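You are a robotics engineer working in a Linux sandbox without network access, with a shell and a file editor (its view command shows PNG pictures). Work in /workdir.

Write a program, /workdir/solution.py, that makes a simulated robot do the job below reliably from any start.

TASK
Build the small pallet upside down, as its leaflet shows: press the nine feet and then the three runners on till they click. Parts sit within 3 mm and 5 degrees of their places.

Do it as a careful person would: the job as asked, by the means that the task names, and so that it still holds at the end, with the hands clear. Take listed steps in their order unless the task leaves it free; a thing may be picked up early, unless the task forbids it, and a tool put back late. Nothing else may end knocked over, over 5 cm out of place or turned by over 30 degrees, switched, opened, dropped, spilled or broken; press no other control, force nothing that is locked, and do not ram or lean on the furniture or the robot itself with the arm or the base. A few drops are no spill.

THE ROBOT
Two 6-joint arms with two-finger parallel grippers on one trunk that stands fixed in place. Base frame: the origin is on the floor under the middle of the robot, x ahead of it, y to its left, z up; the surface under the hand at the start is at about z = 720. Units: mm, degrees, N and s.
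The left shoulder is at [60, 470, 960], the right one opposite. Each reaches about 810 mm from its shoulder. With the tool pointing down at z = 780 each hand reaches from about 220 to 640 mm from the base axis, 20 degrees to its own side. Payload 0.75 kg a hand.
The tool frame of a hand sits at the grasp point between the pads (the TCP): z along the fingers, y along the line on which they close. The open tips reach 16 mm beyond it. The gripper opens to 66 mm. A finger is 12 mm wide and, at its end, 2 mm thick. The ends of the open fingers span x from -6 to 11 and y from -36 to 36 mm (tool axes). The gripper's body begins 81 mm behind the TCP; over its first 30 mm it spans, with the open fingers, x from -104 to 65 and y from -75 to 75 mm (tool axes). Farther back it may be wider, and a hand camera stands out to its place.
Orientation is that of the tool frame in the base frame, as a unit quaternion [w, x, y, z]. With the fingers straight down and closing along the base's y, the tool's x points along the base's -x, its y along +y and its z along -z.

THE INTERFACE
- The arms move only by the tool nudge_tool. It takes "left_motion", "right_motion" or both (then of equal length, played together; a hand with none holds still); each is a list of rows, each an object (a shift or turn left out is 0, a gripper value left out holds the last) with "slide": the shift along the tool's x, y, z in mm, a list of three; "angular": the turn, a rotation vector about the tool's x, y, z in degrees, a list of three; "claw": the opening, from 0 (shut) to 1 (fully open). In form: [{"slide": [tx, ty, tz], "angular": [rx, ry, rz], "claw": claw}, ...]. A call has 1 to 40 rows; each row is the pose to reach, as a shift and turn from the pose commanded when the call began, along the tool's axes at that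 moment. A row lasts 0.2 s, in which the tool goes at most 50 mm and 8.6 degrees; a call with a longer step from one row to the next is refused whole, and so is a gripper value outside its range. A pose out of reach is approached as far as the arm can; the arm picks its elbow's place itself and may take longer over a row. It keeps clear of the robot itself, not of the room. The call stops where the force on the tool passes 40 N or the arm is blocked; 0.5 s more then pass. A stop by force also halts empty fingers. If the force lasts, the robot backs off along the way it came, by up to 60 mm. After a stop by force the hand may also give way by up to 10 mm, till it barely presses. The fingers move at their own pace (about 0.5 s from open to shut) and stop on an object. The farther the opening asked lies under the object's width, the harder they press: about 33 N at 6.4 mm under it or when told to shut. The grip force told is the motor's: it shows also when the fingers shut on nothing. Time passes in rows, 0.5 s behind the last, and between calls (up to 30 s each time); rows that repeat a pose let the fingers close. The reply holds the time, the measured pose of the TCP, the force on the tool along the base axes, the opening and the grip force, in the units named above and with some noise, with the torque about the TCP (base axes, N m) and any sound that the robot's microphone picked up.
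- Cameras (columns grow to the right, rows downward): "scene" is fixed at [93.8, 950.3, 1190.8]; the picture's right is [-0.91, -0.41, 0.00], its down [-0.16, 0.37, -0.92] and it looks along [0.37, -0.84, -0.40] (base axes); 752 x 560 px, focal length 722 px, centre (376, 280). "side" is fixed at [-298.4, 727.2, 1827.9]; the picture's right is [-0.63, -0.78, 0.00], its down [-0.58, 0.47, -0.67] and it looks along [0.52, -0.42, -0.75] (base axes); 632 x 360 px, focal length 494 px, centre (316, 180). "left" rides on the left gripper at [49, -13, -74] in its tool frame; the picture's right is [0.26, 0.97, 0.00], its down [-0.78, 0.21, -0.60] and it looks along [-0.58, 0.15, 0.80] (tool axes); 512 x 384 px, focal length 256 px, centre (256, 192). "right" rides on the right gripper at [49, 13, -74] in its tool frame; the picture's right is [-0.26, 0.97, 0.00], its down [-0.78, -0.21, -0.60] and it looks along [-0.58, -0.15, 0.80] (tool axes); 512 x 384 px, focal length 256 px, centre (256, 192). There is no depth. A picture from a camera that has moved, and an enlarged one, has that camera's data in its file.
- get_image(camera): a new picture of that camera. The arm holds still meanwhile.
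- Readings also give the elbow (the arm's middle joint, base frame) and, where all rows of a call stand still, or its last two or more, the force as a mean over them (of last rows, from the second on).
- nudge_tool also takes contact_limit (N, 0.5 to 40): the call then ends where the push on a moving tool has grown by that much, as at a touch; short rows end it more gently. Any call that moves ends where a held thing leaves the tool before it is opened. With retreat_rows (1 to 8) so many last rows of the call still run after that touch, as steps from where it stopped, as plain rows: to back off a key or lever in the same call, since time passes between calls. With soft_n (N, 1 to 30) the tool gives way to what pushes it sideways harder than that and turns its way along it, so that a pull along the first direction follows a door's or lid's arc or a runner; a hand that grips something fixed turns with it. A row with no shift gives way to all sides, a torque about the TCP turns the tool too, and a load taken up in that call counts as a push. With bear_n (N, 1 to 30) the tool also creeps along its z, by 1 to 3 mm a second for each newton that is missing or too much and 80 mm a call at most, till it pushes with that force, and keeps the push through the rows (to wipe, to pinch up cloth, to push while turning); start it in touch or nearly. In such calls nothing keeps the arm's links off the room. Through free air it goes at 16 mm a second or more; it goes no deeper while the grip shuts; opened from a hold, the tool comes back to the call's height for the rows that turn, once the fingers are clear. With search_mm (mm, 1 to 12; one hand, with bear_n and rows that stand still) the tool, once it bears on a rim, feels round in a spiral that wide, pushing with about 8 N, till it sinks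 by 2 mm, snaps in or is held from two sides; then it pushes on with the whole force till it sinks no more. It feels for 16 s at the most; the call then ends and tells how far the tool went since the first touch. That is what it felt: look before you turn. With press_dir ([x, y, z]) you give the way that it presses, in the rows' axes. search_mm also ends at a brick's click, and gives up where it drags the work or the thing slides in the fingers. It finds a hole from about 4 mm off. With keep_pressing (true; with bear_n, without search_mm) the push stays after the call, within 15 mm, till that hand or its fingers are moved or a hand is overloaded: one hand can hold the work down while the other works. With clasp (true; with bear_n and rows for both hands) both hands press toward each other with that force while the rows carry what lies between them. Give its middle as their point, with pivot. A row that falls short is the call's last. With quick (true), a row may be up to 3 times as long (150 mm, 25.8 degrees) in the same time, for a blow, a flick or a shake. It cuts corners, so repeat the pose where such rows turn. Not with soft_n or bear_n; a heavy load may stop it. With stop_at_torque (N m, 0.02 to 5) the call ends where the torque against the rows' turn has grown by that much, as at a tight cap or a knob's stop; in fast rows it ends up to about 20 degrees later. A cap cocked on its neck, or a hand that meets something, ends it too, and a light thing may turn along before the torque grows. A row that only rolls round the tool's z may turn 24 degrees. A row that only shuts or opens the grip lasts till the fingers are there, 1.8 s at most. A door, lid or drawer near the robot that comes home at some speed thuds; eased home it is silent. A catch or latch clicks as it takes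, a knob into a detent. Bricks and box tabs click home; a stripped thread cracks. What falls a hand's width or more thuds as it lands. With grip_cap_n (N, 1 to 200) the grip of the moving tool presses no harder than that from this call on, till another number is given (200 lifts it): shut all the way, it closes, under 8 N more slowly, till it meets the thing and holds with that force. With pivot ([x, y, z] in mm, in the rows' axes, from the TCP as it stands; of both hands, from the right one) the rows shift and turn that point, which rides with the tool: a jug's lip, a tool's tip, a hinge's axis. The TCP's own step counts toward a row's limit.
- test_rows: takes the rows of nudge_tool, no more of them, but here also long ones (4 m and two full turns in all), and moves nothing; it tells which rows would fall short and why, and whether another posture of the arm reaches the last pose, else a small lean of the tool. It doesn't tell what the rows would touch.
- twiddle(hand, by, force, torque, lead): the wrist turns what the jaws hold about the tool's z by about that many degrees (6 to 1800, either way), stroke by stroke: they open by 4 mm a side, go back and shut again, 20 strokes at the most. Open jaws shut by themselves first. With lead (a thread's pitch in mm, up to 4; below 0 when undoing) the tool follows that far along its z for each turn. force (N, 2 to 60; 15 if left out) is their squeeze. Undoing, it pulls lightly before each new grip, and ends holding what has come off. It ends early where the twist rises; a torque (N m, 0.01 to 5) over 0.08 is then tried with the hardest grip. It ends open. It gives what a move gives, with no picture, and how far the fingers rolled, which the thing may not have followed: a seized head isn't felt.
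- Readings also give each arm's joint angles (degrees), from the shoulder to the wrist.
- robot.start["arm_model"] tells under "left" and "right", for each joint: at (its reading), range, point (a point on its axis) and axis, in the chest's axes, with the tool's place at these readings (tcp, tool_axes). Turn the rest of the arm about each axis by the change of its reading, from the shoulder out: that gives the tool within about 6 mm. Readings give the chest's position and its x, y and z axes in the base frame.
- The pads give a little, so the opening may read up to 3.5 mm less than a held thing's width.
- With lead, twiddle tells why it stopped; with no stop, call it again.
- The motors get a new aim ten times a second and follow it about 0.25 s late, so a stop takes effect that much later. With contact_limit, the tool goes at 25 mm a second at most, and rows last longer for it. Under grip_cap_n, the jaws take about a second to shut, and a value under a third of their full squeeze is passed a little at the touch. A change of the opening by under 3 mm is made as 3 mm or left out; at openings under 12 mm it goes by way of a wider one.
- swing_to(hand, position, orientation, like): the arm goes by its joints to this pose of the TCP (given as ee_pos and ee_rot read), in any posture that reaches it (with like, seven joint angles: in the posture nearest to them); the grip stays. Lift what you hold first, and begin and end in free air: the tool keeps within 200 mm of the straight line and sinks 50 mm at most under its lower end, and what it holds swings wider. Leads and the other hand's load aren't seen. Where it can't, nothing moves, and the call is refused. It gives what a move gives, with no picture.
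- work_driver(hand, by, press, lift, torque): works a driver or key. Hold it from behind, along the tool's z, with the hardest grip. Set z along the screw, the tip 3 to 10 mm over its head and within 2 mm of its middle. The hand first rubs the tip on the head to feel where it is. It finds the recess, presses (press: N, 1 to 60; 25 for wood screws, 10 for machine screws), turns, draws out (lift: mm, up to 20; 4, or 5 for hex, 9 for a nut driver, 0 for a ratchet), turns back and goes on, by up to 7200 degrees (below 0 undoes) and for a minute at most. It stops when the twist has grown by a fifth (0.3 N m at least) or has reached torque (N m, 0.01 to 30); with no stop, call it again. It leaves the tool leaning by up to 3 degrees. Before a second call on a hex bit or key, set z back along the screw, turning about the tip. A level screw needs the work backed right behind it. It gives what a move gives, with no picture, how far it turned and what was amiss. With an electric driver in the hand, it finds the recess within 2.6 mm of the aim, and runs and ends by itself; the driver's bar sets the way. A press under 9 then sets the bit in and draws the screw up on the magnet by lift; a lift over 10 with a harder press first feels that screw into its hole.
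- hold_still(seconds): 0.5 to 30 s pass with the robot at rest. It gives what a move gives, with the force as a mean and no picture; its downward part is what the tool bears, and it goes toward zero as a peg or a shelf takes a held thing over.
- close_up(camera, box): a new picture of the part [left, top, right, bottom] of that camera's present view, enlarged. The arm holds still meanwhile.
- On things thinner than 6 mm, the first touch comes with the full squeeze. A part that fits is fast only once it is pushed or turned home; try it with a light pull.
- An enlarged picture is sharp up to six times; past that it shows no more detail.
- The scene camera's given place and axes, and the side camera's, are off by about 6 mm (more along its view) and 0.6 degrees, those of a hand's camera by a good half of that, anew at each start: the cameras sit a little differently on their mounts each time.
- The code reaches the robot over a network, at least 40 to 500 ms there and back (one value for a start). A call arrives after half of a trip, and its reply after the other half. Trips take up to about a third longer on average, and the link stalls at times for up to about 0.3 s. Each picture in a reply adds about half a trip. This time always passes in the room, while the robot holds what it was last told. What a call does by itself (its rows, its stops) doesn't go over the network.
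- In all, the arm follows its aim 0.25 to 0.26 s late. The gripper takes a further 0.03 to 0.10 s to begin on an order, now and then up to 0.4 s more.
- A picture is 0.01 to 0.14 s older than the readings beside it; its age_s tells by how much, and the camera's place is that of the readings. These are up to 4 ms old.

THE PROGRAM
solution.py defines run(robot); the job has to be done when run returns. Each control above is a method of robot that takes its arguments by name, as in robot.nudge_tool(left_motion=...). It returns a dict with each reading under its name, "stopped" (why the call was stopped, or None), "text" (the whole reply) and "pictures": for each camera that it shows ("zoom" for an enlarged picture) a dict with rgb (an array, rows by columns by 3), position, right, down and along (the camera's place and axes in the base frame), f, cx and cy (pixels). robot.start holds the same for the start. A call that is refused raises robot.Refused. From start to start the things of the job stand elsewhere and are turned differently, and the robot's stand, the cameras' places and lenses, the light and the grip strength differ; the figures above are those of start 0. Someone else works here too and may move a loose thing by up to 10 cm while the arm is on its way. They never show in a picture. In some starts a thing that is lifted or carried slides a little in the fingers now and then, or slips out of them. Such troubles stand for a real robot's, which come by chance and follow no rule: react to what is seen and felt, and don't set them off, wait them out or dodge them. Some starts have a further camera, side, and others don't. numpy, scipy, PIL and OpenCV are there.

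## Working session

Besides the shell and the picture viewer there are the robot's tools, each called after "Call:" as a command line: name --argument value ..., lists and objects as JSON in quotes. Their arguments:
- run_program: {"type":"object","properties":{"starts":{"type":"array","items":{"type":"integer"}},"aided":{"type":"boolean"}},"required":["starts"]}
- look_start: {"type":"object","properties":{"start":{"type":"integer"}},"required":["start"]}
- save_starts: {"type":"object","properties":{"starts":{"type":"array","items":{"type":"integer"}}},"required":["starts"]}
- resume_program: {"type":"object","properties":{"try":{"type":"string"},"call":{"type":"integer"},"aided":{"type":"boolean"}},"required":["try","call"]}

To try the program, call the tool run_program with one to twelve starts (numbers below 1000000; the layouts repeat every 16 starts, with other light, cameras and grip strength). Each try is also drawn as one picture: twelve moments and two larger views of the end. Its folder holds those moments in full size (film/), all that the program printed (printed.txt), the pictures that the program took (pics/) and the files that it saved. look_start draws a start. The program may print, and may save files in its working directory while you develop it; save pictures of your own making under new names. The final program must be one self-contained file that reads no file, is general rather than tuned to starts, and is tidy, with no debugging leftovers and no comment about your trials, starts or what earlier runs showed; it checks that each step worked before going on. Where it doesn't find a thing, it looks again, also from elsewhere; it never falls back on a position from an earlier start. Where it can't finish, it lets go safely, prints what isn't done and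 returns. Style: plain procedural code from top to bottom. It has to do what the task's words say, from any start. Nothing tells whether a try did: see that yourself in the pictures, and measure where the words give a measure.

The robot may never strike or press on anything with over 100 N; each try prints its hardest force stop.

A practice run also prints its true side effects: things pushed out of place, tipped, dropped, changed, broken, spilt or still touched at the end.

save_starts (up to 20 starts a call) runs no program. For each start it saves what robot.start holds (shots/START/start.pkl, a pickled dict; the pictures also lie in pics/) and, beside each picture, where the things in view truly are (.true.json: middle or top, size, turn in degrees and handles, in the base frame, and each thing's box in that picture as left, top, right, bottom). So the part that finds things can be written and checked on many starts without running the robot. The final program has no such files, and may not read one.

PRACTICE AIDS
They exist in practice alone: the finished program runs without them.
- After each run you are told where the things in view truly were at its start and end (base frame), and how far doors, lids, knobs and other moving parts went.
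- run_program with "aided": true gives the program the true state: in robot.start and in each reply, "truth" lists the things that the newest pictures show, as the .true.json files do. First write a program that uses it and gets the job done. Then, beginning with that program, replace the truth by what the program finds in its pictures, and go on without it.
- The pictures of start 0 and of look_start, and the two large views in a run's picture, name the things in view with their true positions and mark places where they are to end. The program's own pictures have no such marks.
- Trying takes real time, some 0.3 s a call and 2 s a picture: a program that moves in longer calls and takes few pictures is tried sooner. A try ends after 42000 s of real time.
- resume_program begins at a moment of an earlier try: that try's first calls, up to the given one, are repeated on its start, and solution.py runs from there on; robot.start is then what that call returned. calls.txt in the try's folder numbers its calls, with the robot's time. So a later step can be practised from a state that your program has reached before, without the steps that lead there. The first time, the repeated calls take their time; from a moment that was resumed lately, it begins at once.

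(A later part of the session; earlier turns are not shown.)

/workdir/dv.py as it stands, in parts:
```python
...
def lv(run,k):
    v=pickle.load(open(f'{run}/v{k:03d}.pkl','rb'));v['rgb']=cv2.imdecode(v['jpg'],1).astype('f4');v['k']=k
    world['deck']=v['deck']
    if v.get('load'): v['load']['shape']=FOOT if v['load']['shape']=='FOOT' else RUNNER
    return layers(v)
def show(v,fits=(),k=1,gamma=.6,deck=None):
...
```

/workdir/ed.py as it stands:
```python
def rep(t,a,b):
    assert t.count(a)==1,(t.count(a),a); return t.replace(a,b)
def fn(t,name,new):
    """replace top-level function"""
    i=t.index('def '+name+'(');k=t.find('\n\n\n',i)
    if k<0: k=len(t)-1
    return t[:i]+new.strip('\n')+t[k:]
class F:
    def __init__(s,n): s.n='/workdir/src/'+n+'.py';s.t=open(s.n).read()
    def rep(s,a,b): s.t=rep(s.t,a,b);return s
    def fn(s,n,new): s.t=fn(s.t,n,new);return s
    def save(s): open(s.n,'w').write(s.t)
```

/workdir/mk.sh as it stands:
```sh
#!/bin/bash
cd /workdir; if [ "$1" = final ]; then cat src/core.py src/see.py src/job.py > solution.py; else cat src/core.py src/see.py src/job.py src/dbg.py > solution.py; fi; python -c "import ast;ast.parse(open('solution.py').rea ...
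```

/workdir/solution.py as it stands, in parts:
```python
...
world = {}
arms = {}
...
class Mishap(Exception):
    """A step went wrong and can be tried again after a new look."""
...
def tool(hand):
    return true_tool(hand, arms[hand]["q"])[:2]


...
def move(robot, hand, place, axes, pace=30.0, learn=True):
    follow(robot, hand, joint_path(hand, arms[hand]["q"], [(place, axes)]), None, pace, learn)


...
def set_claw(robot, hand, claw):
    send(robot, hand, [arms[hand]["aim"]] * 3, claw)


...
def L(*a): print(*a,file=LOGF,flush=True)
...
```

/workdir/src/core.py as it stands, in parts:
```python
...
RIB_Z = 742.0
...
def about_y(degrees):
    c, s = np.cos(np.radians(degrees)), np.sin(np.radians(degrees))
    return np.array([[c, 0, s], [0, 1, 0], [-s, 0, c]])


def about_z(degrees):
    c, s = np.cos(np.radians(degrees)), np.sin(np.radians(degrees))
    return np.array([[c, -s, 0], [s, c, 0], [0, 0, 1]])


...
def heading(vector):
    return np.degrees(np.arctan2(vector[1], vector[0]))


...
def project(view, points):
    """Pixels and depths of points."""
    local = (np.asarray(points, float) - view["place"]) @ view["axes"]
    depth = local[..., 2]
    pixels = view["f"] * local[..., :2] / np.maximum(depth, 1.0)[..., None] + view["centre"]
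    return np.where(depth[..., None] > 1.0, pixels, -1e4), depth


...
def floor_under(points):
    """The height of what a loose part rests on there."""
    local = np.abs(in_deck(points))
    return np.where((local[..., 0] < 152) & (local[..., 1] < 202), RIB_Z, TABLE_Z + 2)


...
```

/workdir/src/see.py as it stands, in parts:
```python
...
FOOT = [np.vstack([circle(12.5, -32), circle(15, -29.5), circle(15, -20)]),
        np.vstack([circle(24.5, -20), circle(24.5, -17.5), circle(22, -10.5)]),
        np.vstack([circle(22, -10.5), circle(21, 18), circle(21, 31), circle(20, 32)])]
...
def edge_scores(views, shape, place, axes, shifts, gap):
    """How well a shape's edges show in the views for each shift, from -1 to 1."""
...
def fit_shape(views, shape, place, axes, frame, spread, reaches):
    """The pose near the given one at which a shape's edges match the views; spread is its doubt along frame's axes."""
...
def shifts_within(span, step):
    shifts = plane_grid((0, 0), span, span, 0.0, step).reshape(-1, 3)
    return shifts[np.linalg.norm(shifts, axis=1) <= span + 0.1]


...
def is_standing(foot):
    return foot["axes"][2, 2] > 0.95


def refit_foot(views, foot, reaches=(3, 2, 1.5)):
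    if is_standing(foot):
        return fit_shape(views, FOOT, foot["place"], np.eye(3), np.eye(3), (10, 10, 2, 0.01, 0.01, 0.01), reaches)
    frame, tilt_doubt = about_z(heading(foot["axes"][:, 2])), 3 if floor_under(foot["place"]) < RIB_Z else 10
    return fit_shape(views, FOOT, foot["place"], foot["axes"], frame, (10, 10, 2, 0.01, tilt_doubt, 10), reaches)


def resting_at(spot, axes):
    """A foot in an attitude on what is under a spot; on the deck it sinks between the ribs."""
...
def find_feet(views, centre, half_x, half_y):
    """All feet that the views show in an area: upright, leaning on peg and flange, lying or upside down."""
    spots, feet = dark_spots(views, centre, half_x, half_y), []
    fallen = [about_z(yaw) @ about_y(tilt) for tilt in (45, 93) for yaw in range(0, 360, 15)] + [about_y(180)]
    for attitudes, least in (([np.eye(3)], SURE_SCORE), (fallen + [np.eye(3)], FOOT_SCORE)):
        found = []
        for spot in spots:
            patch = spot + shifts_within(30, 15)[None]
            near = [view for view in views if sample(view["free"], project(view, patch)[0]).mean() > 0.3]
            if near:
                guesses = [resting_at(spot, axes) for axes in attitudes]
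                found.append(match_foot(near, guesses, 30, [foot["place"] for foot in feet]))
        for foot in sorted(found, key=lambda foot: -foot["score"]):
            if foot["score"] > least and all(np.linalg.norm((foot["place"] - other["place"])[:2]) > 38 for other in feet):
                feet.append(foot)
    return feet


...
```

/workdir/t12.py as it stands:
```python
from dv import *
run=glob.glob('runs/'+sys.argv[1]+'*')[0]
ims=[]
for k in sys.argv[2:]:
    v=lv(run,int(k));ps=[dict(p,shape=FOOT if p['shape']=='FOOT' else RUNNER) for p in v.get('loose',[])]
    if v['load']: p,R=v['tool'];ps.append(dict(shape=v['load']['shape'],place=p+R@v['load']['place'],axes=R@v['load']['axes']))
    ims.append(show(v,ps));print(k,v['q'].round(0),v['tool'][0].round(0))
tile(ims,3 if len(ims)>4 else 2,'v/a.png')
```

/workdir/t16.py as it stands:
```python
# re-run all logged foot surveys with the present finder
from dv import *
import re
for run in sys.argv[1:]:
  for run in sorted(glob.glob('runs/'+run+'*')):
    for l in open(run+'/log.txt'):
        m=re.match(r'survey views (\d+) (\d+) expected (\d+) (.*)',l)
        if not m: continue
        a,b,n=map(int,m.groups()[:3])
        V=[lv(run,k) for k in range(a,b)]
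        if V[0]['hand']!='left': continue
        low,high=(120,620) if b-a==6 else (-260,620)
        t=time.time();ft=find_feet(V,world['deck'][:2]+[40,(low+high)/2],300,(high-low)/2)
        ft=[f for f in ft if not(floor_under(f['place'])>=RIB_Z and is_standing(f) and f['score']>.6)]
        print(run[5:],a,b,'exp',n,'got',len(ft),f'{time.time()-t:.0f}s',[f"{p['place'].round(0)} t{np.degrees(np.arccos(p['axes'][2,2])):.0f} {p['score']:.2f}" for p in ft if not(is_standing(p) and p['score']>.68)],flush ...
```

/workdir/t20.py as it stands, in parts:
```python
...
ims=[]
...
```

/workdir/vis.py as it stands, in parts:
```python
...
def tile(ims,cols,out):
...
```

View /workdir/v/a.png

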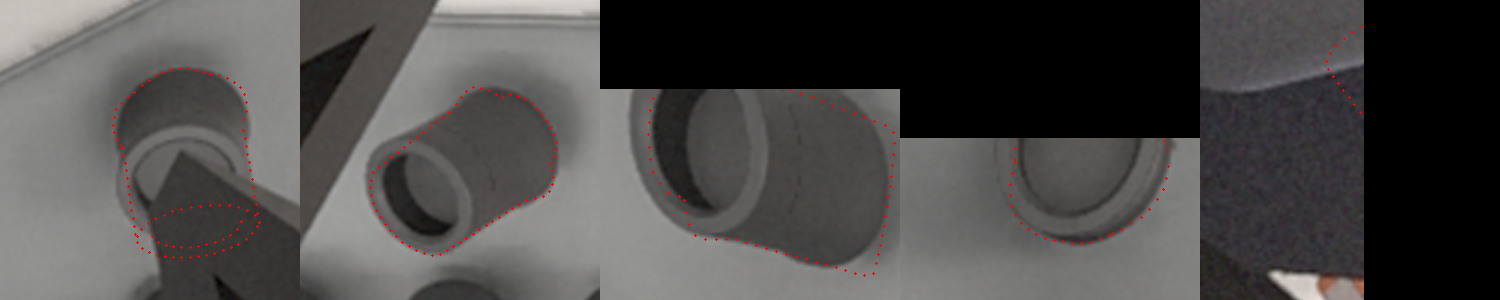

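```bash
cd /workdir && cat > t19.py <<'E'
from dv import *
run='runs/020_start108'
V=[lv(run,k) for k in (44,45,46,49)]
s=np.array([392,340,755.]);ims=[];R=[]
for tilt in (15,25,35,45):
  for yaw in range(-120,0,15):
    a=about_z(yaw)@about_y(tilt);sh=shifts_within(20,3.)
    sc=edge_scores(V,FOOT,s,a,sh,2.2)
    f=fit_shape(V,FOOT,s+sh[sc.argmax()],a,about_z(yaw),(10,10,4,10,10,.01),(4,3,2,1.5,1.5));R.append((f['score'],len(R),f))
for _,_,f in sorted(R,reverse=True)[:3]: print(f['place'],np.degrees(np.arccos(f['axes'][2,2])).round(),round(heading(f['axes'][:,2])),round(f['score'],2))
f=max(R)[2]
for v in V:
    u=project(v,s)[0];print(edge_scores([v],FOOT,f['place'],f['axes'],np.zeros((1,3)),1.))
    im=np.pad(show(v,[f],3),((150,150),(150,150),(0,0)));x,y=(u*3).astype(int);ims.append(im[y:y+300,x:x+300].copy())
tile(ims,5,'v/a.png')
E
python t19.py
```

```text
[394.81 343.7  759.82] 21.0 -86 0.82
[394.83 343.75 759.93] 21.0 -86 0.82
[394.82 343.74 759.93] 21.0 -86 0.82
[0.7]
[0.79]
[0.77]
[0.36]
```

View /workdir/v/a.png

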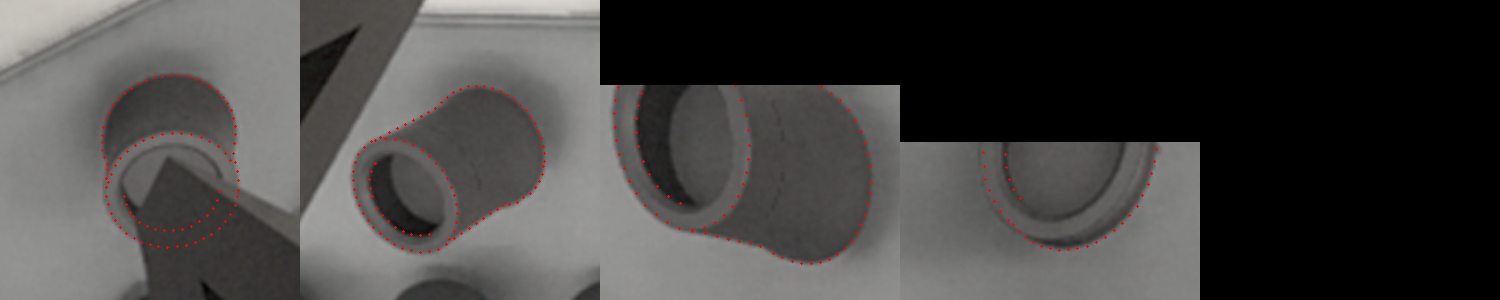

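```bash
cd /workdir && python - <<'E'
from ed import *
s=F('see')
s.fn('refit_foot','''
def refit_foot(views, foot, reaches=(3, 2, 1.5)):
    if is_standing(foot):
        return fit_shape(views, FOOT, foot["place"], np.eye(3), np.eye(3), (10, 10, 2, 0.01, 0.01, 0.01), reaches)
    lies_flat = abs(foot["axes"][2, 2]) < 0.2 and floor_under(foot["place"]) < RIB_Z
    frame = about_z(heading(foot["axes"][:, 2]))
    return fit_shape(views, FOOT, foot["place"], foot["axes"], frame, (10, 10, 2, 0.01, 3 if lies_flat else 10, 10), reaches)
''')
s.rep('''    """All feet that the views show in an area: upright, leaning on peg and flange, lying or upside down."""''','''    """All feet that the views show in an area: upright, leaning, lying or upside down."""''')
s.rep('''    fallen = [about_z(yaw) @ about_y(tilt) for tilt in (45, 93) for yaw in range(0, 360, 15)] + [about_y(180)]''','''    fallen = [about_z(yaw) @ about_y(tilt) for tilt, step in ((22, 30), (45, 20), (70, 20), (93, 15), (135, 30), (180, 360))
              for yaw in range(0, 360, step)]''')
s.save()
E
(python t16.py 018 020_start108 > /tmp/a.txt &  python t16.py 019 020_start103 020_start104 020_start106 020_start107 020_start110 > /tmp/b.txt; wait); cat /tmp/a.txt /tmp/b.txt
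```

```text
018_start0 18 24 exp 9 got 9 18s ['[617. 449. 744.] t92 0.92']
018_start0 50 56 exp 5 got 5 18s ['[618. 450. 743.] t94 0.91', '[337. 425. 752.] t56 0.77']
018_start0 76 82 exp 2 got 2 14s ['[617. 450. 744.] t95 0.92', '[416. 461. 748.] t92 0.87']
018_start13 18 24 exp 9 got 10 15s ['[195. 465. 746.] t95 0.59']
018_start3 18 24 exp 9 got 9 14s []
018_start4 18 24 exp 9 got 9 14s ['[630. 344. 744.] t92 0.94']
018_start4 40 46 exp 7 got 7 15s ['[630. 344. 744.] t93 0.94', '[372. 409. 749.] t94 0.77']
018_start7 18 24 exp 9 got 10 17s ['[311. 529. 744.] t93 0.90', '[650. 369. 744.] t95 0.86', '[209. 216. 747.] t94 0.57']
018_start7 68 74 exp 2 got 2 15s ['[311. 529. 744.] t93 0.90', '[649. 369. 745.] t92 0.83']
020_start108 18 24 exp 9 got 9 17s ['[701. 198. 744.] t94 0.93', '[566. 340. 747.] t94 0.78']
020_start108 44 58 exp 7 got 7 40s ['[568. 402. 757.] t0 0.67', '[701. 198. 744.] t93 0.95', '[395. 344. 759.] t22 0.88', '[565. 340. 748.] t97 0.63']
020_start108 89 95 exp 3 got 3 14s ['[702. 198. 743.] t95 0.93', '[563. 341. 747.] t93 0.90', '[397. 302. 748.] t94 0.88']
019_start22 18 24 exp 9 got 10 13s ['[654. 337. 744.] t94 0.90', '[216. 202. 760.] t131 0.59']
019_start22 69 75 exp 2 got 3 15s ['[654. 337. 743.] t93 0.90', '[430. 450. 748.] t94 0.88', '[204. 278. 747.] t94 0.55']
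019_start24 18 24 exp 9 got 9 13s []
019_start25 18 24 exp 9 got 9 13s ['[658. 457. 744.] t93 0.89']
019_start30 18 24 exp 9 got 9 14s ['[596. 361. 743.] t94 0.91']
019_start30 55 61 exp 4 got 4 11s ['[597. 361. 743.] t94 0.92']
020_start103 18 24 exp 9 got 9 17s ['[310. 528. 745.] t93 0.90', '[650. 368. 744.] t94 0.86']
020_start104 18 24 exp 9 got 9 12s []
020_start104 34 40 exp 8 got 8 14s []
020_start104 57 63 exp 5 got 5 11s ['[476. 379. 749.] t93 0.85']
020_start106 18 24 exp 9 got 9 22s ['[721. 363. 743.] t93 0.95']
020_start107 18 24 exp 9 got 9 19s ['[647. 294. 743.] t94 0.85', '[583. 399. 748.] t93 0.79']
020_start110 18 24 exp 9 got 9 13s ['[597. 361. 743.] t93 0.91']
020_start110 60 66 exp 3 got 3 13s ['[597. 360. 744.] t95 0.92', '[390. 404. 747.] t93 0.85']
```

```bash
cd /workdir && cat > src/scen.py <<'E'

RNG=np.random.default_rng(int(time.time()))
SC={'foot':0,'runner':0,'deck':0}
_take2=take
def take(robot,c):
    _take2(robot,c);hand=c['hand'];ld=arms[hand]['load'];p,R=tool(hand)
    kind='foot' if ld['shape'] is FOOT else 'runner'
    if floor_under(p)>=RIB_Z and SC[kind]<(3 if kind=='foot' else 1) and RNG.random()<.7:
        SC[kind]+=1;d=np.r_[RNG.uniform(-18,18,2),RNG.uniform(35,70)];L('SCENARIO drop',kind,d)
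        move(robot,hand,p+[0,0,d[2]],R);move(robot,hand,p+d,R)
        set_claw(robot,hand,1.0);arms[hand]['load']=None
        raise Mishap('scenario drop')
    if len(world['fitted'])==4 and not SC['deck']:
        SC['deck']=1;d=np.r_[RNG.uniform(-60,60,2),RNG.uniform(-8,8)];world['deck']=world['deck']+d;L('SCENARIO deck',d)
E
./mk.sh && cat src/scen.py >> solution.py
```

```text
(no output)
```

Call:
run_program --starts '[122,123,124]' --aided true

```text
start 122: the program ran to its end; ended at 1164 s after 779 calls; force stops 0; side effects: none; picture: runs/021_start122/film.png
truly, at the start (base frame, mm): pallet deck middle [514.0, -26.0, 733.0], turned -91.0 degrees; pallet foot middle [442.0, 396.0, 756.0], turned -90.0 degrees; pallet foot middle [442.0, 320.0, 756.0], turned -90.0 degrees; pallet foot middle [442.0, 244.0, 756.0], turned -90.0 degrees; pallet foot middle [530.0, 396.0, 756.0], turned -90.0 degrees; pallet foot middle [530.0, 320.0, 756.0], turned -90.0 degrees; pallet foot middle [530.0, 244.0, 756.0], turned -90.0 degrees; pallet foot middle [618.0, 396.0, 756.0], turned -90.0 degrees; pallet foot middle [618.0, 320.0, 756.0], turned -90.0 degrees; pallet foot middle [727.0, 358.0, 743.0], turned 142.0 degrees; pallet runner middle [556.0, -318.0, 737.0], turned -101.0 degrees; pallet runner middle [541.0, -394.0, 737.0], turned -101.0 degrees; pallet runner middle [526.0, -471.0, 737.0], turned -101.0 degrees; foot tray middle [530.0, 320.0, 725.0], turned -90.0 degrees; runner tray middle [541.0, -394.0, 724.0], turned -101.0 degrees
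truly, at the end (base frame, mm): pallet deck middle [518.0, -26.0, 733.0], turned -91.0 degrees; pallet foot middle [634.0, -196.0, 766.0], turned -152.0 degrees; pallet foot middle [398.0, -193.0, 766.0], turned 150.0 degrees; pallet foot middle [400.0, -25.0, 766.0], turned 87.0 degrees; pallet foot middle [516.0, -194.0, 766.0], turned -151.0 degrees; pallet foot middle [638.0, 140.0, 766.0], turned -60.0 degrees; pallet foot middle [636.0, -28.0, 766.0], turned -81.0 degrees; pallet foot middle [520.0, 142.0, 766.0], turned -110.0 degrees; pallet foot middle [518.0, -26.0, 766.0], turned -160.0 degrees; pallet foot middle [402.0, 143.0, 766.0], turned -107.0 degrees; pallet runner middle [520.0, 142.0, 799.0], turned -91.0 degrees; pallet runner middle [518.0, -26.0, 799.0], turned -91.0 degrees; pallet runner middle [516.0, -194.0, 799.0], turned -91.0 degrees; barcode reader clear key middle [416.0, 638.0, 763.0], slid to -0.0 (shut 0.0, open 2.0); runner tray middle [541.0, -394.0, 724.0], turned -101.0 degrees; foot tray middle [530.0, 320.0, 725.0], turned -90.0 degrees
truly, parts that move: barcode reader clear key slides from 0 (shut) to 2 (open) mm: -0 at the start, -0 to -0 on the way, -0 at the end; barcode reader power key slides from 0 (shut) to 2 (open) mm: -0 at the start, -0 to -0 on the way, -0 at the end
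trying again: scenario drop
trying again: scenario drop
trying again: a part has moved
trying again: scenario drop
trying again: the deck has moved
trying again: scenario drop
trying again: a part doesn't click into its seat
The pallet is built.

start 123: the program ran to its end; ended at 1498 s after 895 calls; force stops 2, the hardest at 45 N; side effects: none; picture: runs/021_start123/film.png
truly, at the start (base frame, mm): pallet deck middle [466.0, -23.0, 733.0], turned -89.0 degrees; pallet foot middle [382.0, 402.0, 756.0], turned -90.0 degrees; pallet foot middle [383.0, 326.0, 756.0], turned -90.0 degrees; pallet foot middle [383.0, 250.0, 756.0], turned -90.0 degrees; pallet foot middle [470.0, 402.0, 756.0], turned -90.0 degrees; pallet foot middle [471.0, 326.0, 756.0], turned -90.0 degrees; pallet foot middle [471.0, 250.0, 756.0], turned -90.0 degrees; pallet foot middle [577.0, 410.0, 747.0], turned -171.0 degrees; pallet foot middle [559.0, 327.0, 756.0], turned -90.0 degrees; pallet foot middle [643.0, 307.0, 743.0], turned 134.0 degrees; pallet runner middle [507.0, -295.0, 737.0], turned -82.0 degrees; pallet runner middle [518.0, -373.0, 737.0], turned -82.0 degrees; pallet runner middle [528.0, -450.0, 737.0], turned -82.0 degrees; foot tray middle [471.0, 326.0, 725.0], turned -90.0 degrees; runner tray middle [518.0, -373.0, 724.0], turned -82.0 degrees
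truly, at the end (base frame, mm): pallet deck middle [456.0, -12.0, 733.0], turned -87.0 degrees; pallet foot middle [573.0, -7.0, 766.0], turned -128.0 degrees; pallet foot middle [581.0, -175.0, 766.0], turned -118.0 degrees; pallet foot middle [345.0, -185.0, 766.0], turned 47.0 degrees; pallet foot middle [456.0, -12.0, 766.0], turned -88.0 degrees; pallet foot middle [463.0, -180.0, 766.0], turned -108.0 degrees; pallet foot middle [566.0, 161.0, 766.0], turned -68.0 degrees; pallet foot middle [338.0, -18.0, 766.0], turned 11.0 degrees; pallet foot middle [448.0, 155.0, 766.0], turned -108.0 degrees; pallet foot middle [330.0, 150.0, 766.0], turned 13.0 degrees; pallet runner middle [438.0, 69.0, 756.0], turned 108.0 degrees; pallet runner middle [525.0, -354.0, 748.0], turned -87.0 degrees; pallet runner middle [529.0, -422.0, 748.0], turned -88.0 degrees; foot tray middle [471.0, 326.0, 725.0], turned -90.0 degrees; runner tray middle [518.0, -374.0, 724.0], turned -82.0 degrees; barcode reader power key middle [380.0, 662.0, 763.0], slid to -0.0 (shut 0.0, open 2.0)
truly, parts that move: left full carton flap turns from 0 (shut) to 190 (open) degrees: 243 at the start, 243 to 243 on the way, 243 at the end; barcode reader power key slides from 0 (shut) to 2 (open) mm: -0 at the start, -0 to -0 on the way, -0 at the end; barcode reader clear key slides from 0 (shut) to 2 (open) mm: -0 at the start, -0 to -0 on the way, -0 at the end
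trying again: scenario drop
trying again: scenario drop
trying again: scenario drop
trying again: the deck has moved
trying again: scenario drop
trying again: a part slipped from the left hand
trying again: the right arm was stopped on its way
trying again: the right arm didn't get to its aim
trying again: a part has been put back
trying again: the grip missed a part
trying again: a part doesn't go down into its place
trying again: a part doesn't go down into its place
trying again: a part has been put back
trying again: the grip missed a part
Not finished (no part could be pressed into the next seat): 0 feet and 3 runners are not pressed on.

start 124: the program ran to its end; ended at 1281 s after 848 calls; force stops 4, the hardest at 41 N; side effects: none; picture: runs/021_start124/film.png
truly, at the start (base frame, mm): pallet deck middle [492.0, -32.0, 733.0], turned -90.0 degrees; pallet foot middle [392.0, 396.0, 756.0], turned -90.0 degrees; pallet foot middle [392.0, 320.0, 756.0], turned -90.0 degrees; pallet foot middle [392.0, 244.0, 756.0], turned -90.0 degrees; pallet foot middle [480.0, 396.0, 756.0], turned -90.0 degrees; pallet foot middle [480.0, 320.0, 756.0], turned -90.0 degrees; pallet foot middle [480.0, 244.0, 756.0], turned -90.0 degrees; pallet foot middle [568.0, 396.0, 756.0], turned -90.0 degrees; pallet foot middle [565.0, 334.0, 747.0], turned 131.0 degrees; pallet foot middle [698.0, 191.0, 743.0], turned 120.0 degrees; pallet runner middle [458.0, -303.0, 737.0], turned -90.0 degrees; pallet runner middle [458.0, -381.0, 737.0], turned -90.0 degrees; pallet runner middle [458.0, -459.0, 737.0], turned -90.0 degrees; foot tray middle [480.0, 320.0, 725.0], turned -90.0 degrees; runner tray middle [458.0, -381.0, 724.0], turned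 -90.0 degrees
truly, at the end (base frame, mm): pallet deck middle [495.0, -27.0, 733.0], turned -90.0 degrees; pallet foot middle [612.0, 142.0, 766.0], turned 160.0 degrees; pallet foot middle [613.0, -26.0, 766.0], turned -128.0 degrees; pallet foot middle [614.0, -194.0, 766.0], turned -118.0 degrees; pallet foot middle [494.0, 141.0, 766.0], turned -119.0 degrees; pallet foot middle [495.0, -27.0, 766.0], turned 171.0 degrees; pallet foot middle [496.0, -195.0, 766.0], turned -108.0 degrees; pallet foot middle [378.0, -196.0, 766.0], turned -57.0 degrees; pallet foot middle [377.0, -28.0, 766.0], turned 166.0 degrees; pallet foot middle [376.0, 140.0, 766.0], turned 26.0 degrees; pallet runner middle [492.0, 81.0, 750.0], turned 90.0 degrees; pallet runner middle [476.0, 30.0, 753.0], turned -90.0 degrees; pallet runner middle [458.0, -459.0, 737.0], turned -90.0 degrees; runner tray middle [458.0, -381.0, 724.0], turned -90.0 degrees; foot tray middle [480.0, 320.0, 725.0], turned -90.0 degrees; barcode reader middle [390.0, 640.0, 742.0], turned -30.0 degrees
truly, parts that move: barcode reader clear key slides from 0 (shut) to 2 (open) mm: -0 at the start, -0 to -0 on the way, -0 at the end; barcode reader power key slides from 0 (shut) to 2 (open) mm: -0 at the start, -0 to -0 on the way, -0 at the end
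trying again: scenario drop
trying again: scenario drop
trying again: scenario drop
trying again: the deck has moved
trying again: scenario drop
trying again: a part doesn't click into its seat
trying again: a part doesn't click into its seat
trying again: a part has been put back
trying again: a part slipped from the left hand
trying again: a part is not where it was
trying again: the left arm was stopped on its way
trying again: the left arm was stopped on its way
trying again: the left arm didn't get to its aim
trying again: a part has been put back
Not finished (no part could be pressed into the next seat): 0 feet and 3 runners are not pressed on.
```

```bash
cd /workdir && rm -rf runs/*/pics; n=$(grep -n "SEAT 9" runs/021_start123/log.txt | head -1 | cut -d: -f1); tail -n +$((n-1)) runs/021_start123/log.txt | grep -v "settle\|deck True" | cut -c1-210 | head -75
```

```text
survey views 144 146 expected 3 ['[ 507. -385.  751.] t0 0.94', '[ 517. -464.  750.] t0 0.92', '[ 498. -308.  750.] t0 0.91']
t=1064.8 call~550 SEAT 9 right [ 498.2 -307.8  750.2] -> [-34.5  72.  768. ] seat=False cost 112 tilt 16 cpu 0.5
   inspect 146 [0.4 0.7 0.4] 0.90 TRUE-est [-0.4  0.6 -0.5] tilt 0 yaw 6.6 deckerr [0.1 0.3 0. ]
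   refit [146, 147] [-0.3 -0.4  0.2] 0.94
   refit [147] [-0.1 -0.  -0.1] 0.88
   took 47.3 [-22.4  -0.    3.9]
   load 148 [-0.2 -0.6  0.3] [-0.2 -0.7  0.4] 0.79
   load 149 [-0.1  0.1  0.5] [-0.3 -0.2 -0.1] 0.83
   lined TRUE-est [2.4 1.2 0.8] tilt 1 yaw 9.6 deckerr [-0.3  0.5  0. ]
   let go at [1.  1.8 1.8] TRUE-est [3.4 3.1 1. ] tilt 0 yaw 9.6 deckerr [-0.3  0.5  0. ]
t=1093.7 call~569 SEAT 9 left [431.2  40.1 768. ] -> [  0. 168. 812.] seat=True cost 34 tilt 12 cpu 0.0
   inspect 150 [2.5 2.7 0.2] 0.91 TRUE-est [0.9 0.4 0.8] tilt 0 yaw 9.6 deckerr [-0.3  0.5  0. ]
   refit [150, 151] [-0.2 -0.   0. ] 0.94
   refit [151] [-0.3 -0.  -0.1] 0.88
   took 47.3 [-11.2   0.   -0.8]
SCENARIO drop runner [15.2 -2.8 52. ]
!!! MISHAP scenario drop call~ 581 view 151 t 1115.2
survey views 152 162 expected 3 ['[ 508. -385.  749.] t0 0.91', '[457.  44. 771.] t1 0.75', '[ 519. -464.  749.] t5 0.73']
t=1152.5 call~605 SEAT 9 left [456.6  43.6 771.4] -> [  0. 168. 812.] seat=True cost 37 tilt 12 cpu 0.0
   inspect 162 [ -0.   -1.9 -11.6] 0.86 TRUE-est [ 2.9 -2.1  7.2] tilt 26 yaw 8.6 deckerr [0.  0.5 0. ]
   refit [162, 163] [ 1.1 -0.2 -0.2] 0.86
   refit [163] [ 5.8  0.2 -0.3] 0.72
   took 45.6 [-21.    0.   13.8]
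      >> 614 ['stopped in row 6 (left hand): the force on the tool passed its limit at 40 N (the readings are from after the stop); the commanded pose is now the mea']
!!! MISHAP a part slipped from the left hand call~ 614 view 163 t 1169.6
   deck False [0. 0. 0.] (103, 6, 0.49)
survey views 164 175 expected 3 ['[ 508. -385.  750.] t0 0.95', '[ 517. -464.  749.] t5 0.84']
t=1209.5 call~640 SEAT 9 right [ 508.2 -385.5  749.7] -> [-34.5  72.  768. ] seat=False cost 131 tilt 20 cpu 0.5
   inspect 175 [0.6 0.6 0.3] 0.90 TRUE-est [-1.5  0.1 -0. ] tilt 0 yaw 6.6 deckerr [ 0.2  1.2 -0.4]
   refit [175, 176] [-0.1  0.1  0.2] 0.93
   refit [176] [ 0.8  0.1 -0.1] 0.88
   took 47.1 [-23.   0.   4.]
   load 177 [-0.2 -0.4  0.2] [-0.2 -0.4 -0. ] 0.80
   load 178 [0.1 0.1 0.2] [ 0.1  0.3 -0.2] 0.82
   lined TRUE-est [-0.2  0.2  4.2] tilt 3 yaw 9.6 deckerr [-0.1  0.2 -0.4]
      >> 662 ['stopped in row 6 (right hand): the force on the tool passed its limit at 45 N (the readings are from after the stop); the commanded pose is now the me']
!!! MISHAP the right arm was stopped on its way call~ 662 view 178 t 1247.1
!!! MISHAP the right arm didn't get to its aim call~ 663 view 178 t 1249.2
   load 179 [ 0.1 -0.1  0.2] [0.1 0.1 0. ] 0.06
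   load 180 [0.1 0.1 0.1] [0.1 0.1 0. ] 0.07
   lined TRUE-est [ 3.  -2.7 54.3] tilt 13 yaw 4.6 deckerr [-5.2 -3.7  1.6]
   let go at [-0.4  4.8 -0.2] TRUE-est [ 3.7  4.9 -0.3] tilt 0 yaw 6.6 deckerr [-5.2 -3.7  1.6]
!!! MISHAP a part has been put back call~ 677 view 180 t 1270.0
survey views 181 191 expected 3 ['[ 514. -381.  750.] t0 0.96', '[ 518. -464.  749.] t3 0.88']
t=1305.3 call~700 SEAT 9 right [ 513.7 -380.8  749.9] -> [-34.5  72.  768. ] seat=False cost 108 tilt 16 cpu 0.5
   inspect 191 [-0.1  0.9  0.3] 0.90 TRUE-est [-1.1  0.  -0.2] tilt 0 yaw 6.6 deckerr [0.5 0.9 0.2]
   refit [191, 192] [-0.1  0.   0.2] 0.94
   refit [192] [ 0.6  0.1 -0.1] 0.88
!!! MISHAP the grip missed a part call~ 711 view 192 t 1325.4
survey views 193 203 expected 3 ['[ 519. -464.  749.] t0 0.77']
t=1359.8 call~734 SEAT 9 right [ 519.3 -463.7  748.6] -> [-34.5  72.  768. ] seat=False cost 113 tilt 16 cpu 0.5
   inspect 203 [-3.4  1.2  6.4] 0.91 TRUE-est [-0.5  0.5 -5. ] tilt 0 yaw 6.6 deckerr [0.5 0.8 0.3]
   refit [203, 204] [-0.1 -0.  -0.2] 0.91
   refit [204] [ 2.4 -0.  -3.5] 0.88
   took 47.3 [-28.   -0.   -0.9]
   load 205 [ 1.1 -0.2  4.2] [-0.3 -1.5  0.6] 0.79
   load 206 [0.4 0.  0.6] [-0.3  0.9 -0.7] 0.70
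   lined TRUE-est [5.7 0.8 1.6] tilt 1 yaw 10.6 deckerr [0.2 0.1 0.2]
!!! MISHAP a part doesn't go down into its place call~ 757 view 206 t 1400.7
   load 207 [-1.7 -0.6 -7. ] [ 0.3 -2.9  0.5] 0.75
   load 208 [-0.2  0.  -0.5] [ 0.   0.3 -0.1] 0.71
   lined TRUE-est [4.3 0.8 2. ] tilt 8 yaw 11.6 deckerr [0.1 0.8 0.2]
!!! MISHAP a part doesn't go down into its place call~ 768 view 208 t 1413.8
   load 209 [-1.2  0.6 -2.4] [-0.3  1.7 -0.7] 0.81
   load 210 [-0.2  0.  -0. ] [-0.   0.1 -0. ] 0.82
   lined TRUE-est [ 1.2  1.6 -0.8] tilt 2 yaw 4.6 deckerr [0.1 0.8 0.2]
   let go at [0.5 8.8 2.7] TRUE-est [ 0.9 11.5 -4.8] tilt 0 yaw 3.6 deckerr [0.1 0.8 0.2]
!!! MISHAP a part has been put back call~ 782 view 210 t 1436.6
survey views 211 221 expected 3 ['[437.  59. 757.] t0 0.87', '[ 519. -452.  748.] t0 0.74']
t=1471.3 call~805 SEAT 9 right [ 518.6 -451.6  748.4] -> [-34.5  72.  768. ] seat=False cost 145 tilt 16 cpu 1.0
   inspect 221 [1.1 0.9 0.4] 0.88 TRUE-est [-2.9 -0.3  1.2] tilt 0 yaw 3.6 deckerr [0.8 1.  0.2]
   refit [221, 222] [ 0.  -0.4  0.7] 0.93
   refit [222] [1.9 0.  0.2] 0.88
!!! MISHAP the grip missed a part call~ 816 view 222 t 1491.3
```

```bash
cd /workdir && n=$(grep -n "SCENARIO drop runner" runs/021_start124/log.txt | head -1 | cut -d: -f1); tail -n +$((n-6)) runs/021_start124/log.txt | grep -v "settle\|deck True" | cut -c1-210 | head -60
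```

```text
t=959.0 call~543 SEAT 9 left [464.   46.4 768. ] -> [  0. 168. 812.] seat=True cost 32 tilt 12 cpu 0.0
   inspect 145 [0.8 0.1 0.1] 0.90 TRUE-est [-1.1 -0.1  0.9] tilt 0 yaw 10.6 deckerr [ 0.2 -0.  -0. ]
   refit [145, 146] [-0.3 -0.  -0.1] 0.94
   refit [146] [-1.3 -0.2 -0.1] 0.88
   took 47.2 [-11.8  -0.   -1.5]
SCENARIO drop runner [15.2 -2.8 52. ]
!!! MISHAP scenario drop call~ 556 view 146 t 978.6
survey views 147 157 expected 3 ['[ 463. -376.  750.] t0 0.95', '[ 464. -456.  749.] t4 0.90', '[483.  48. 769.] t2 0.75']
t=1011.4 call~580 SEAT 9 left [483.2  48.2 768.8] -> [  0. 168. 812.] seat=True cost 43 tilt 16 cpu 0.4
   inspect 157 [ 0.6  0.  -6.5] 0.88 TRUE-est [ 0.  -1.6  4.6] tilt 22 yaw 14.6 deckerr [ 0.3  0.2 -0.2]
   refit [157, 158] [ 2.1  0.1 -3. ] 0.88
   refit [158] [-0.9 -0.7  0.1] 0.80
   took 45.8 [-22.4   0.    8.1]
   load 159 [-0.1 -1.4 -0.2] [0.6 0.4 1.5] 0.60
   load 160 [-0.1 -0.2 -0.2] [-0.   0.1  0.1] 0.60
   lined TRUE-est [-2.  -2.3  9.4] tilt 23 yaw -0.4 deckerr [-0.2 -0.5 -0.1]
   press 11 h -0.2 before [-0.7 -0.4  2.7] after [-0.5  1.  -0.2  0.2  0.  -0.1] [-0.8, 1.9, 7.5]
   press 17 h -0.2 before [-0.5  1.  -0.2] after [-0.4  1.2 -0.2  0.2  0.1 -0.2] [-2.3, 1.9, 8.0]
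   press 23 h -0.3 before [-0.4  1.2 -0.2] after [-0.3  1.2 -0.3  0.3 -0.  -0.3] [-0.2, 1.6, 7.9]
   press 29 h -0.5 before [-0.3  1.2 -0.3] after [-0.4  1.6 -0.5  0.2 -0.  -0.4] [-3.3, 5.4, 1.4]
   press 35 h -1.0 before [-0.4  1.6 -0.5] after [-0.4  2.6 -1.   0.3 -0.1  0.1] [-1.0, 1.1, 4.5]
   press 40 h -1.2 before [-0.4  2.6 -1. ] after [-0.4  2.7 -1.2  0.4  0.   0. ] [-5.4, 7.4, 5.6]
      >> 603 ['stopped in row 5 (left hand): the force on the tool passed its limit at 40 N (the readings are from after the stop); the commanded pose is now the mea']
   press 46 h -2.2 before [-0.4  2.7 -1.2] after [-0.2  2.9 -2.2  0.4 -0.2 -0.5] [-0.6, 1.5, 0.8]
!!! MISHAP a part doesn't click into its seat call~ 604 view 160 t 1046.6
   load 161 [-0.4  0.4 -0.9] [-0.1 -0.5  0.2] 0.65
   load 162 [-0.   0.1 -0. ] [ 0.  -0.1  0. ] 0.68
   lined TRUE-est [-1.6 -2.2  9.9] tilt 23 yaw 1.6 deckerr [-0.5 -0.2 -0.1]
   press 11 h -1.0 before [-0.5 -1.4  1.6] after [-0.1  0.1 -1.   0.8  0.1 -0.6] [-8.4, 8.5, 5.3]
   press 17 h -1.2 before [-0.1  0.1 -1. ] after [ 0.2  0.1 -1.2  0.8 -0.1 -0.6] [-4.2, 4.5, 7.9]
   press 23 h -1.4 before [ 0.2  0.1 -1.2] after [ 0.3  0.1 -1.4  0.7 -0.3 -0.6] [-3.3, 4.9, 9.0]
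   press 29 h -1.3 before [ 0.3  0.1 -1.4] after [ 0.2 -0.  -1.3  1.  -0.1 -0.7] [-3.4, 4.6, 4.1]
   press 35 h -1.5 before [ 0.2 -0.  -1.3] after [ 0.4  0.2 -1.5  1.  -0.2 -0.8] [-4.0, 2.8, 5.9]
      >> 618 ['stopped in row 4 (left hand): the force on the tool passed its limit at 40 N (the readings are from after the stop); the commanded pose is now the mea']
   press 40 h -4.0 before [ 0.4  0.2 -1.5] after [-0.2  1.3 -4.   0.9 -0.3 -1. ] [-3.6, 3.0, -1.3]
   press 46 h -5.6 before [-0.2  1.3 -4. ] after [-0.2  4.  -5.6  1.2  0.6 -0.8] [-4.0, 7.2, -0.4]
!!! MISHAP a part doesn't click into its seat call~ 620 view 162 t 1068.3
   load 163 [-1.6  0.2 -4.4] [-0.2 -0.9 -1. ] 0.64
   load 164 [-0.2 -0.2 -0.4] [-0.  -0.2  0.1] 0.67
   lined TRUE-est [-1.4 -1.5  7.7] tilt 21 yaw 14.6 deckerr [-0.5 -0.2 -0.1]
   let go at [ 0.1 -0.   6.1] TRUE-est [-2.  -1.7  7.6] tilt 24 yaw 13.6 deckerr [-0.5 -0.2 -0.1]
!!! MISHAP a part has been put back call~ 630 view 164 t 1080.5
survey views 165 175 expected 3 ['[ 464. -376.  750.] t0 0.96', '[ 463. -454.  751.] t0 0.92', '[484.  47. 762.] t0 0.72']
t=1113.7 call~654 SEAT 9 left [484.4  47.1 761.6] -> [  0. 168. 812.] seat=True cost 114 tilt 16 cpu 0.4
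   inspect 175 [-2.1  0.5 -0.1] 0.87 TRUE-est [ 1.4 -1.   5.5] tilt 24 yaw 13.6 deckerr [-0.1  0.4 -0.2]
   refit [175, 176] [ 0.1  0.1 -0.4] 0.88
   refit [176] [-4.4 -1.1 -0.3] 0.78
   took 45.8 [-22.7   0.    4.9]
   load 177 [ 4.4 -0.  15. ] [0.  8.1 1.3] 0.53
   load 178 [-0.  -0.1 -0. ] [ 0.  -0.   0.1] 0.50
   lined TRUE-est [-2.6 -6.5 24.4] tilt 38 yaw -9.4 deckerr [-0.4 -0.7 -0.2]
   press 11 h -7.5 before [-0.5 -0.9  3.4] after [-1.6  2.9 -7.5  0.8  0.9 -0.2] [-0.4, -0.1, 3.8]
      >> 674 ['stopped in row 4 (left hand): the held thing left the tool; the commanded pose is now the measured one']
!!! MISHAP a part slipped from the left hand call~ 674 view 178 t 1140.5
survey views 179 185 expected 3 ['[ 464. -376.  751.] t0 0.94', '[ 464. -455.  750.] t0 0.91', '[484. 137. 845.] t3 0.68']
t=1159.1 call~689 SEAT 9 left [484.3 137.  844.8] -> [  0. 168. 812.] seat=True cost 18 tilt 12 cpu 0.0
!!! MISHAP a part is not where it was call~ 692 view 185 t 1166.9
survey views 186 196 expected 3 ['[ 465. -376.  750.] t0 0.96', '[ 466. -455.  750.] t0 0.93']
t=1196.2 call~714 SEAT 9 right [ 465.1 -375.8  750.1] -> [-34.5  72.  768. ] seat=False cost 136 tilt 36 cpu 0.4
   inspect 196 [-1.4  0.1  0.3] 0.91 TRUE-est [ 1.7  0.1 -0.3] tilt 0 yaw 0.6 deckerr [-0.6 -0.2 -0.2]
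```

```bash
cd /workdir && python - <<'E'
from dv import *
ims=[show(lv('runs/021_start124',k),gamma=.9) for k in (154,156,157,158,159,160)]+[show(lv('runs/021_start123',k),gamma=.9) for k in (162,170,212)]
tile(ims,3,'v/a.png')
E
grep -h -B4 "has moved\|not where it was" runs/01[1-9]*/log.txt runs/020*/log.txt | grep SEAT | cut -c1-60
```

```text
t=373.8 call~262 SEAT 6 left [512.8 400.  757. ] -> [-118.4 
t=92.4 call~53 SEAT 0 left [332.6 366.1 757.6] -> [ -59.1 -1
t=387.1 call~258 SEAT 6 left [328.4 364.4 747.1] -> [415.7 4
t=492.0 call~307 SEAT 6 left [327.  363.4 745.5] -> [415.7 4
t=526.2 call~340 SEAT 6 left [583.3  72.9 764.4] -> [415.7 4
t=765.7 call~432 SEAT 9 left [505.8 241.8 806.9] -> [  0. 16
t=798.0 call~451 SEAT 9 left [506.9 241.5 807.1] -> [  0. 16
t=310.3 call~162 SEAT 4 left [423.9 420.8 757.8] -> [  0.   
t=501.7 call~267 SEAT 7 left [421.6 422.8 747. ] -> [421.6 4
t=215.4 call~117 SEAT 2 left [342.6 499.7 757.5] -> [118.4 1
t=447.7 call~246 SEAT 7 left [209.1 215.6 745.1] -> [408.3 4
t=391.0 call~249 SEAT 7 left [536.1 452.5 757.5] -> [-118.4 
t=181.4 call~98 SEAT 1 left [370.1 439.3 756.8] -> [118.4   
t=233.7 call~139 SEAT 2 left [391.6 400.3 757.2] -> [118.4 1
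t=350.2 call~202 SEAT 6 left [504.4 398.8 755.2] -> [-118.4 
```

View /workdir/v/a.png

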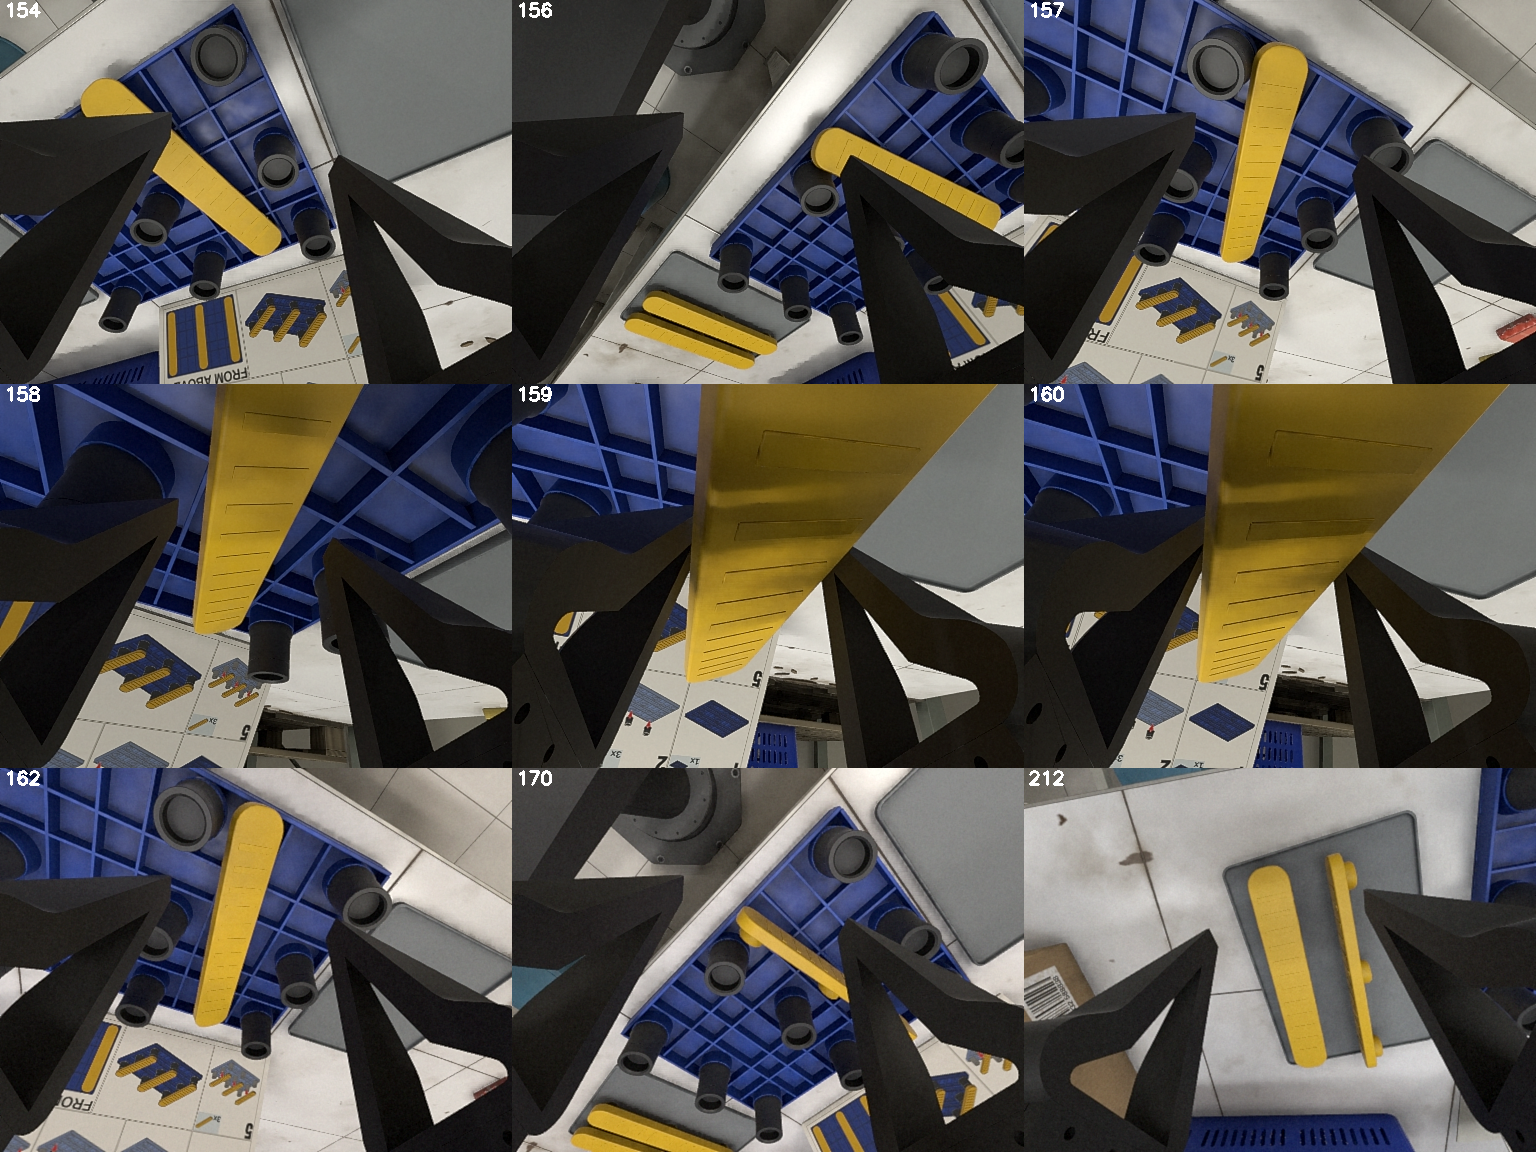

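```bash
cd /workdir && n=$(grep -n "t=1209.5" runs/021_start123/log.txt | head -1 | cut -d: -f1); tail -n +$n runs/021_start123/log.txt | grep -v "deck True\|survey" | cut -c1-170 | head -42; python t12.py 021_start123 178 179 192 193
```

```text
t=1209.5 call~640 SEAT 9 right [ 508.2 -385.5  749.7] -> [-34.5  72.  768. ] seat=False cost 131 tilt 20 cpu 0.5
   inspect 175 [0.6 0.6 0.3] 0.90 TRUE-est [-1.5  0.1 -0. ] tilt 0 yaw 6.6 deckerr [ 0.2  1.2 -0.4]
   refit [175, 176] [-0.1  0.1  0.2] 0.93
   refit [176] [ 0.8  0.1 -0.1] 0.88
   settle 2 [ 1.6  0.1 -1.1  0.3 -0.1 -0.1] q [ 12.  32. 115.  -1.  12.   7.] reach 373
   took 47.1 [-23.   0.   4.]
   load 177 [-0.2 -0.4  0.2] [-0.2 -0.4 -0. ] 0.80
   settle 3 [ 5.4  2.1  8.4  0.6 -1.   0.1] q [ 61.  59.  43. -14.  64.  55.] reach 581
   load 178 [0.1 0.1 0.2] [ 0.1  0.3 -0.2] 0.82
   settle 3 [ 4.6  5.9 23.2  1.8 -1.4 -0.2] q [ 61.  59.  44. -15.  61.  56.] reach 580
   lined TRUE-est [-0.2  0.2  4.2] tilt 3 yaw 9.6 deckerr [-0.1  0.2 -0.4]
      >> 662 ['stopped in row 6 (right hand): the force on the tool passed its limit at 45 N (the readings are from after the stop); the commanded pose is now the me']
!!! MISHAP the right arm was stopped on its way call~ 662 view 178 t 1247.1
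!!! MISHAP the right arm didn't get to its aim call~ 663 view 178 t 1249.2
   load 179 [ 0.1 -0.1  0.2] [0.1 0.1 0. ] 0.06
   settle 3 [-1.9  7.2 -1.1  4.   0.8 -2.2] q [ 11.  26. 115.   9.  18.   1.] reach 372
   load 180 [0.1 0.1 0.1] [0.1 0.1 0. ] 0.07
   settle 3 [ 0.6  6.3  0.5  3.6  0.5 -1. ] q [ 11.  29. 115.  10.  15.  -2.] reach 372
   lined TRUE-est [ 3.  -2.7 54.3] tilt 13 yaw 4.6 deckerr [-5.2 -3.7  1.6]
   let go at [-0.4  4.8 -0.2] TRUE-est [ 3.7  4.9 -0.3] tilt 0 yaw 6.6 deckerr [-5.2 -3.7  1.6]
!!! MISHAP a part has been put back call~ 677 view 180 t 1270.0
t=1305.3 call~700 SEAT 9 right [ 513.7 -380.8  749.9] -> [-34.5  72.  768. ] seat=False cost 108 tilt 16 cpu 0.5
   inspect 191 [-0.1  0.9  0.3] 0.90 TRUE-est [-1.1  0.  -0.2] tilt 0 yaw 6.6 deckerr [0.5 0.9 0.2]
   refit [191, 192] [-0.1  0.   0.2] 0.94
   refit [192] [ 0.6  0.1 -0.1] 0.88
   settle 3 [-1.   8.1 -0.   3.   0.6 -1.1] q [ 12.  33. 111.   8.  20.   1.] reach 391
!!! MISHAP the grip missed a part call~ 711 view 192 t 1325.4
t=1359.8 call~734 SEAT 9 right [ 519.3 -463.7  748.6] -> [-34.5  72.  768. ] seat=False cost 113 tilt 16 cpu 0.5
   inspect 203 [-3.4  1.2  6.4] 0.91 TRUE-est [-0.5  0.5 -5. ] tilt 0 yaw 6.6 deckerr [0.5 0.8 0.3]
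   refit [203, 204] [-0.1 -0.  -0.2] 0.91
   refit [204] [ 2.4 -0.  -3.5] 0.88
   settle 3 [ 3.1  8.6  2.6  3.3 -0.7 -0.9] q [ -0.  32. 111.  17.  21. -20.] reach 388
   took 47.3 [-28.   -0.   -0.9]
   load 205 [ 1.1 -0.2  4.2] [-0.3 -1.5  0.6] 0.79
   settle 3 [13.  -2.8 10.3 -0.1 -2.9 -0.3] q [ 60.  58.  43. -11.  67.  50.] reach 582
   load 206 [0.4 0.  0.6] [-0.3  0.9 -0.7] 0.70
   settle 3 [ 5.8  5.8 27.5  1.8 -1.7  0.4] q [ 61.  58.  43. -10.  65.  51.] reach 581
   lined TRUE-est [5.7 0.8 1.6] tilt 1 yaw 10.6 deckerr [0.2 0.1 0.2]
!!! MISHAP a part doesn't go down into its place call~ 757 view 206 t 1400.7
   load 207 [-1.7 -0.6 -7. ] [ 0.3 -2.9  0.5] 0.75
   settle 2 [-1.3  1.  -1.  -0.1  0.1 -0.2] q [60. 61. 39. -6. 70. 49.] reach 587
   load 208 [-0.2  0.  -0.5] [ 0.   0.3 -0.1] 0.71
178 [ 61.  59.  43. -14.  64.  55.] [407.  51. 810.]
179 [ 12.  15. 114.   9.  31.   0.] [ 474. -372.  854.]
192 [ 13.  24. 114.   7.  25.   3.] [ 474. -370.  798.]
193 [12. 16. 89.  2. 88. -1.] [ 425. -393.  959.]
```

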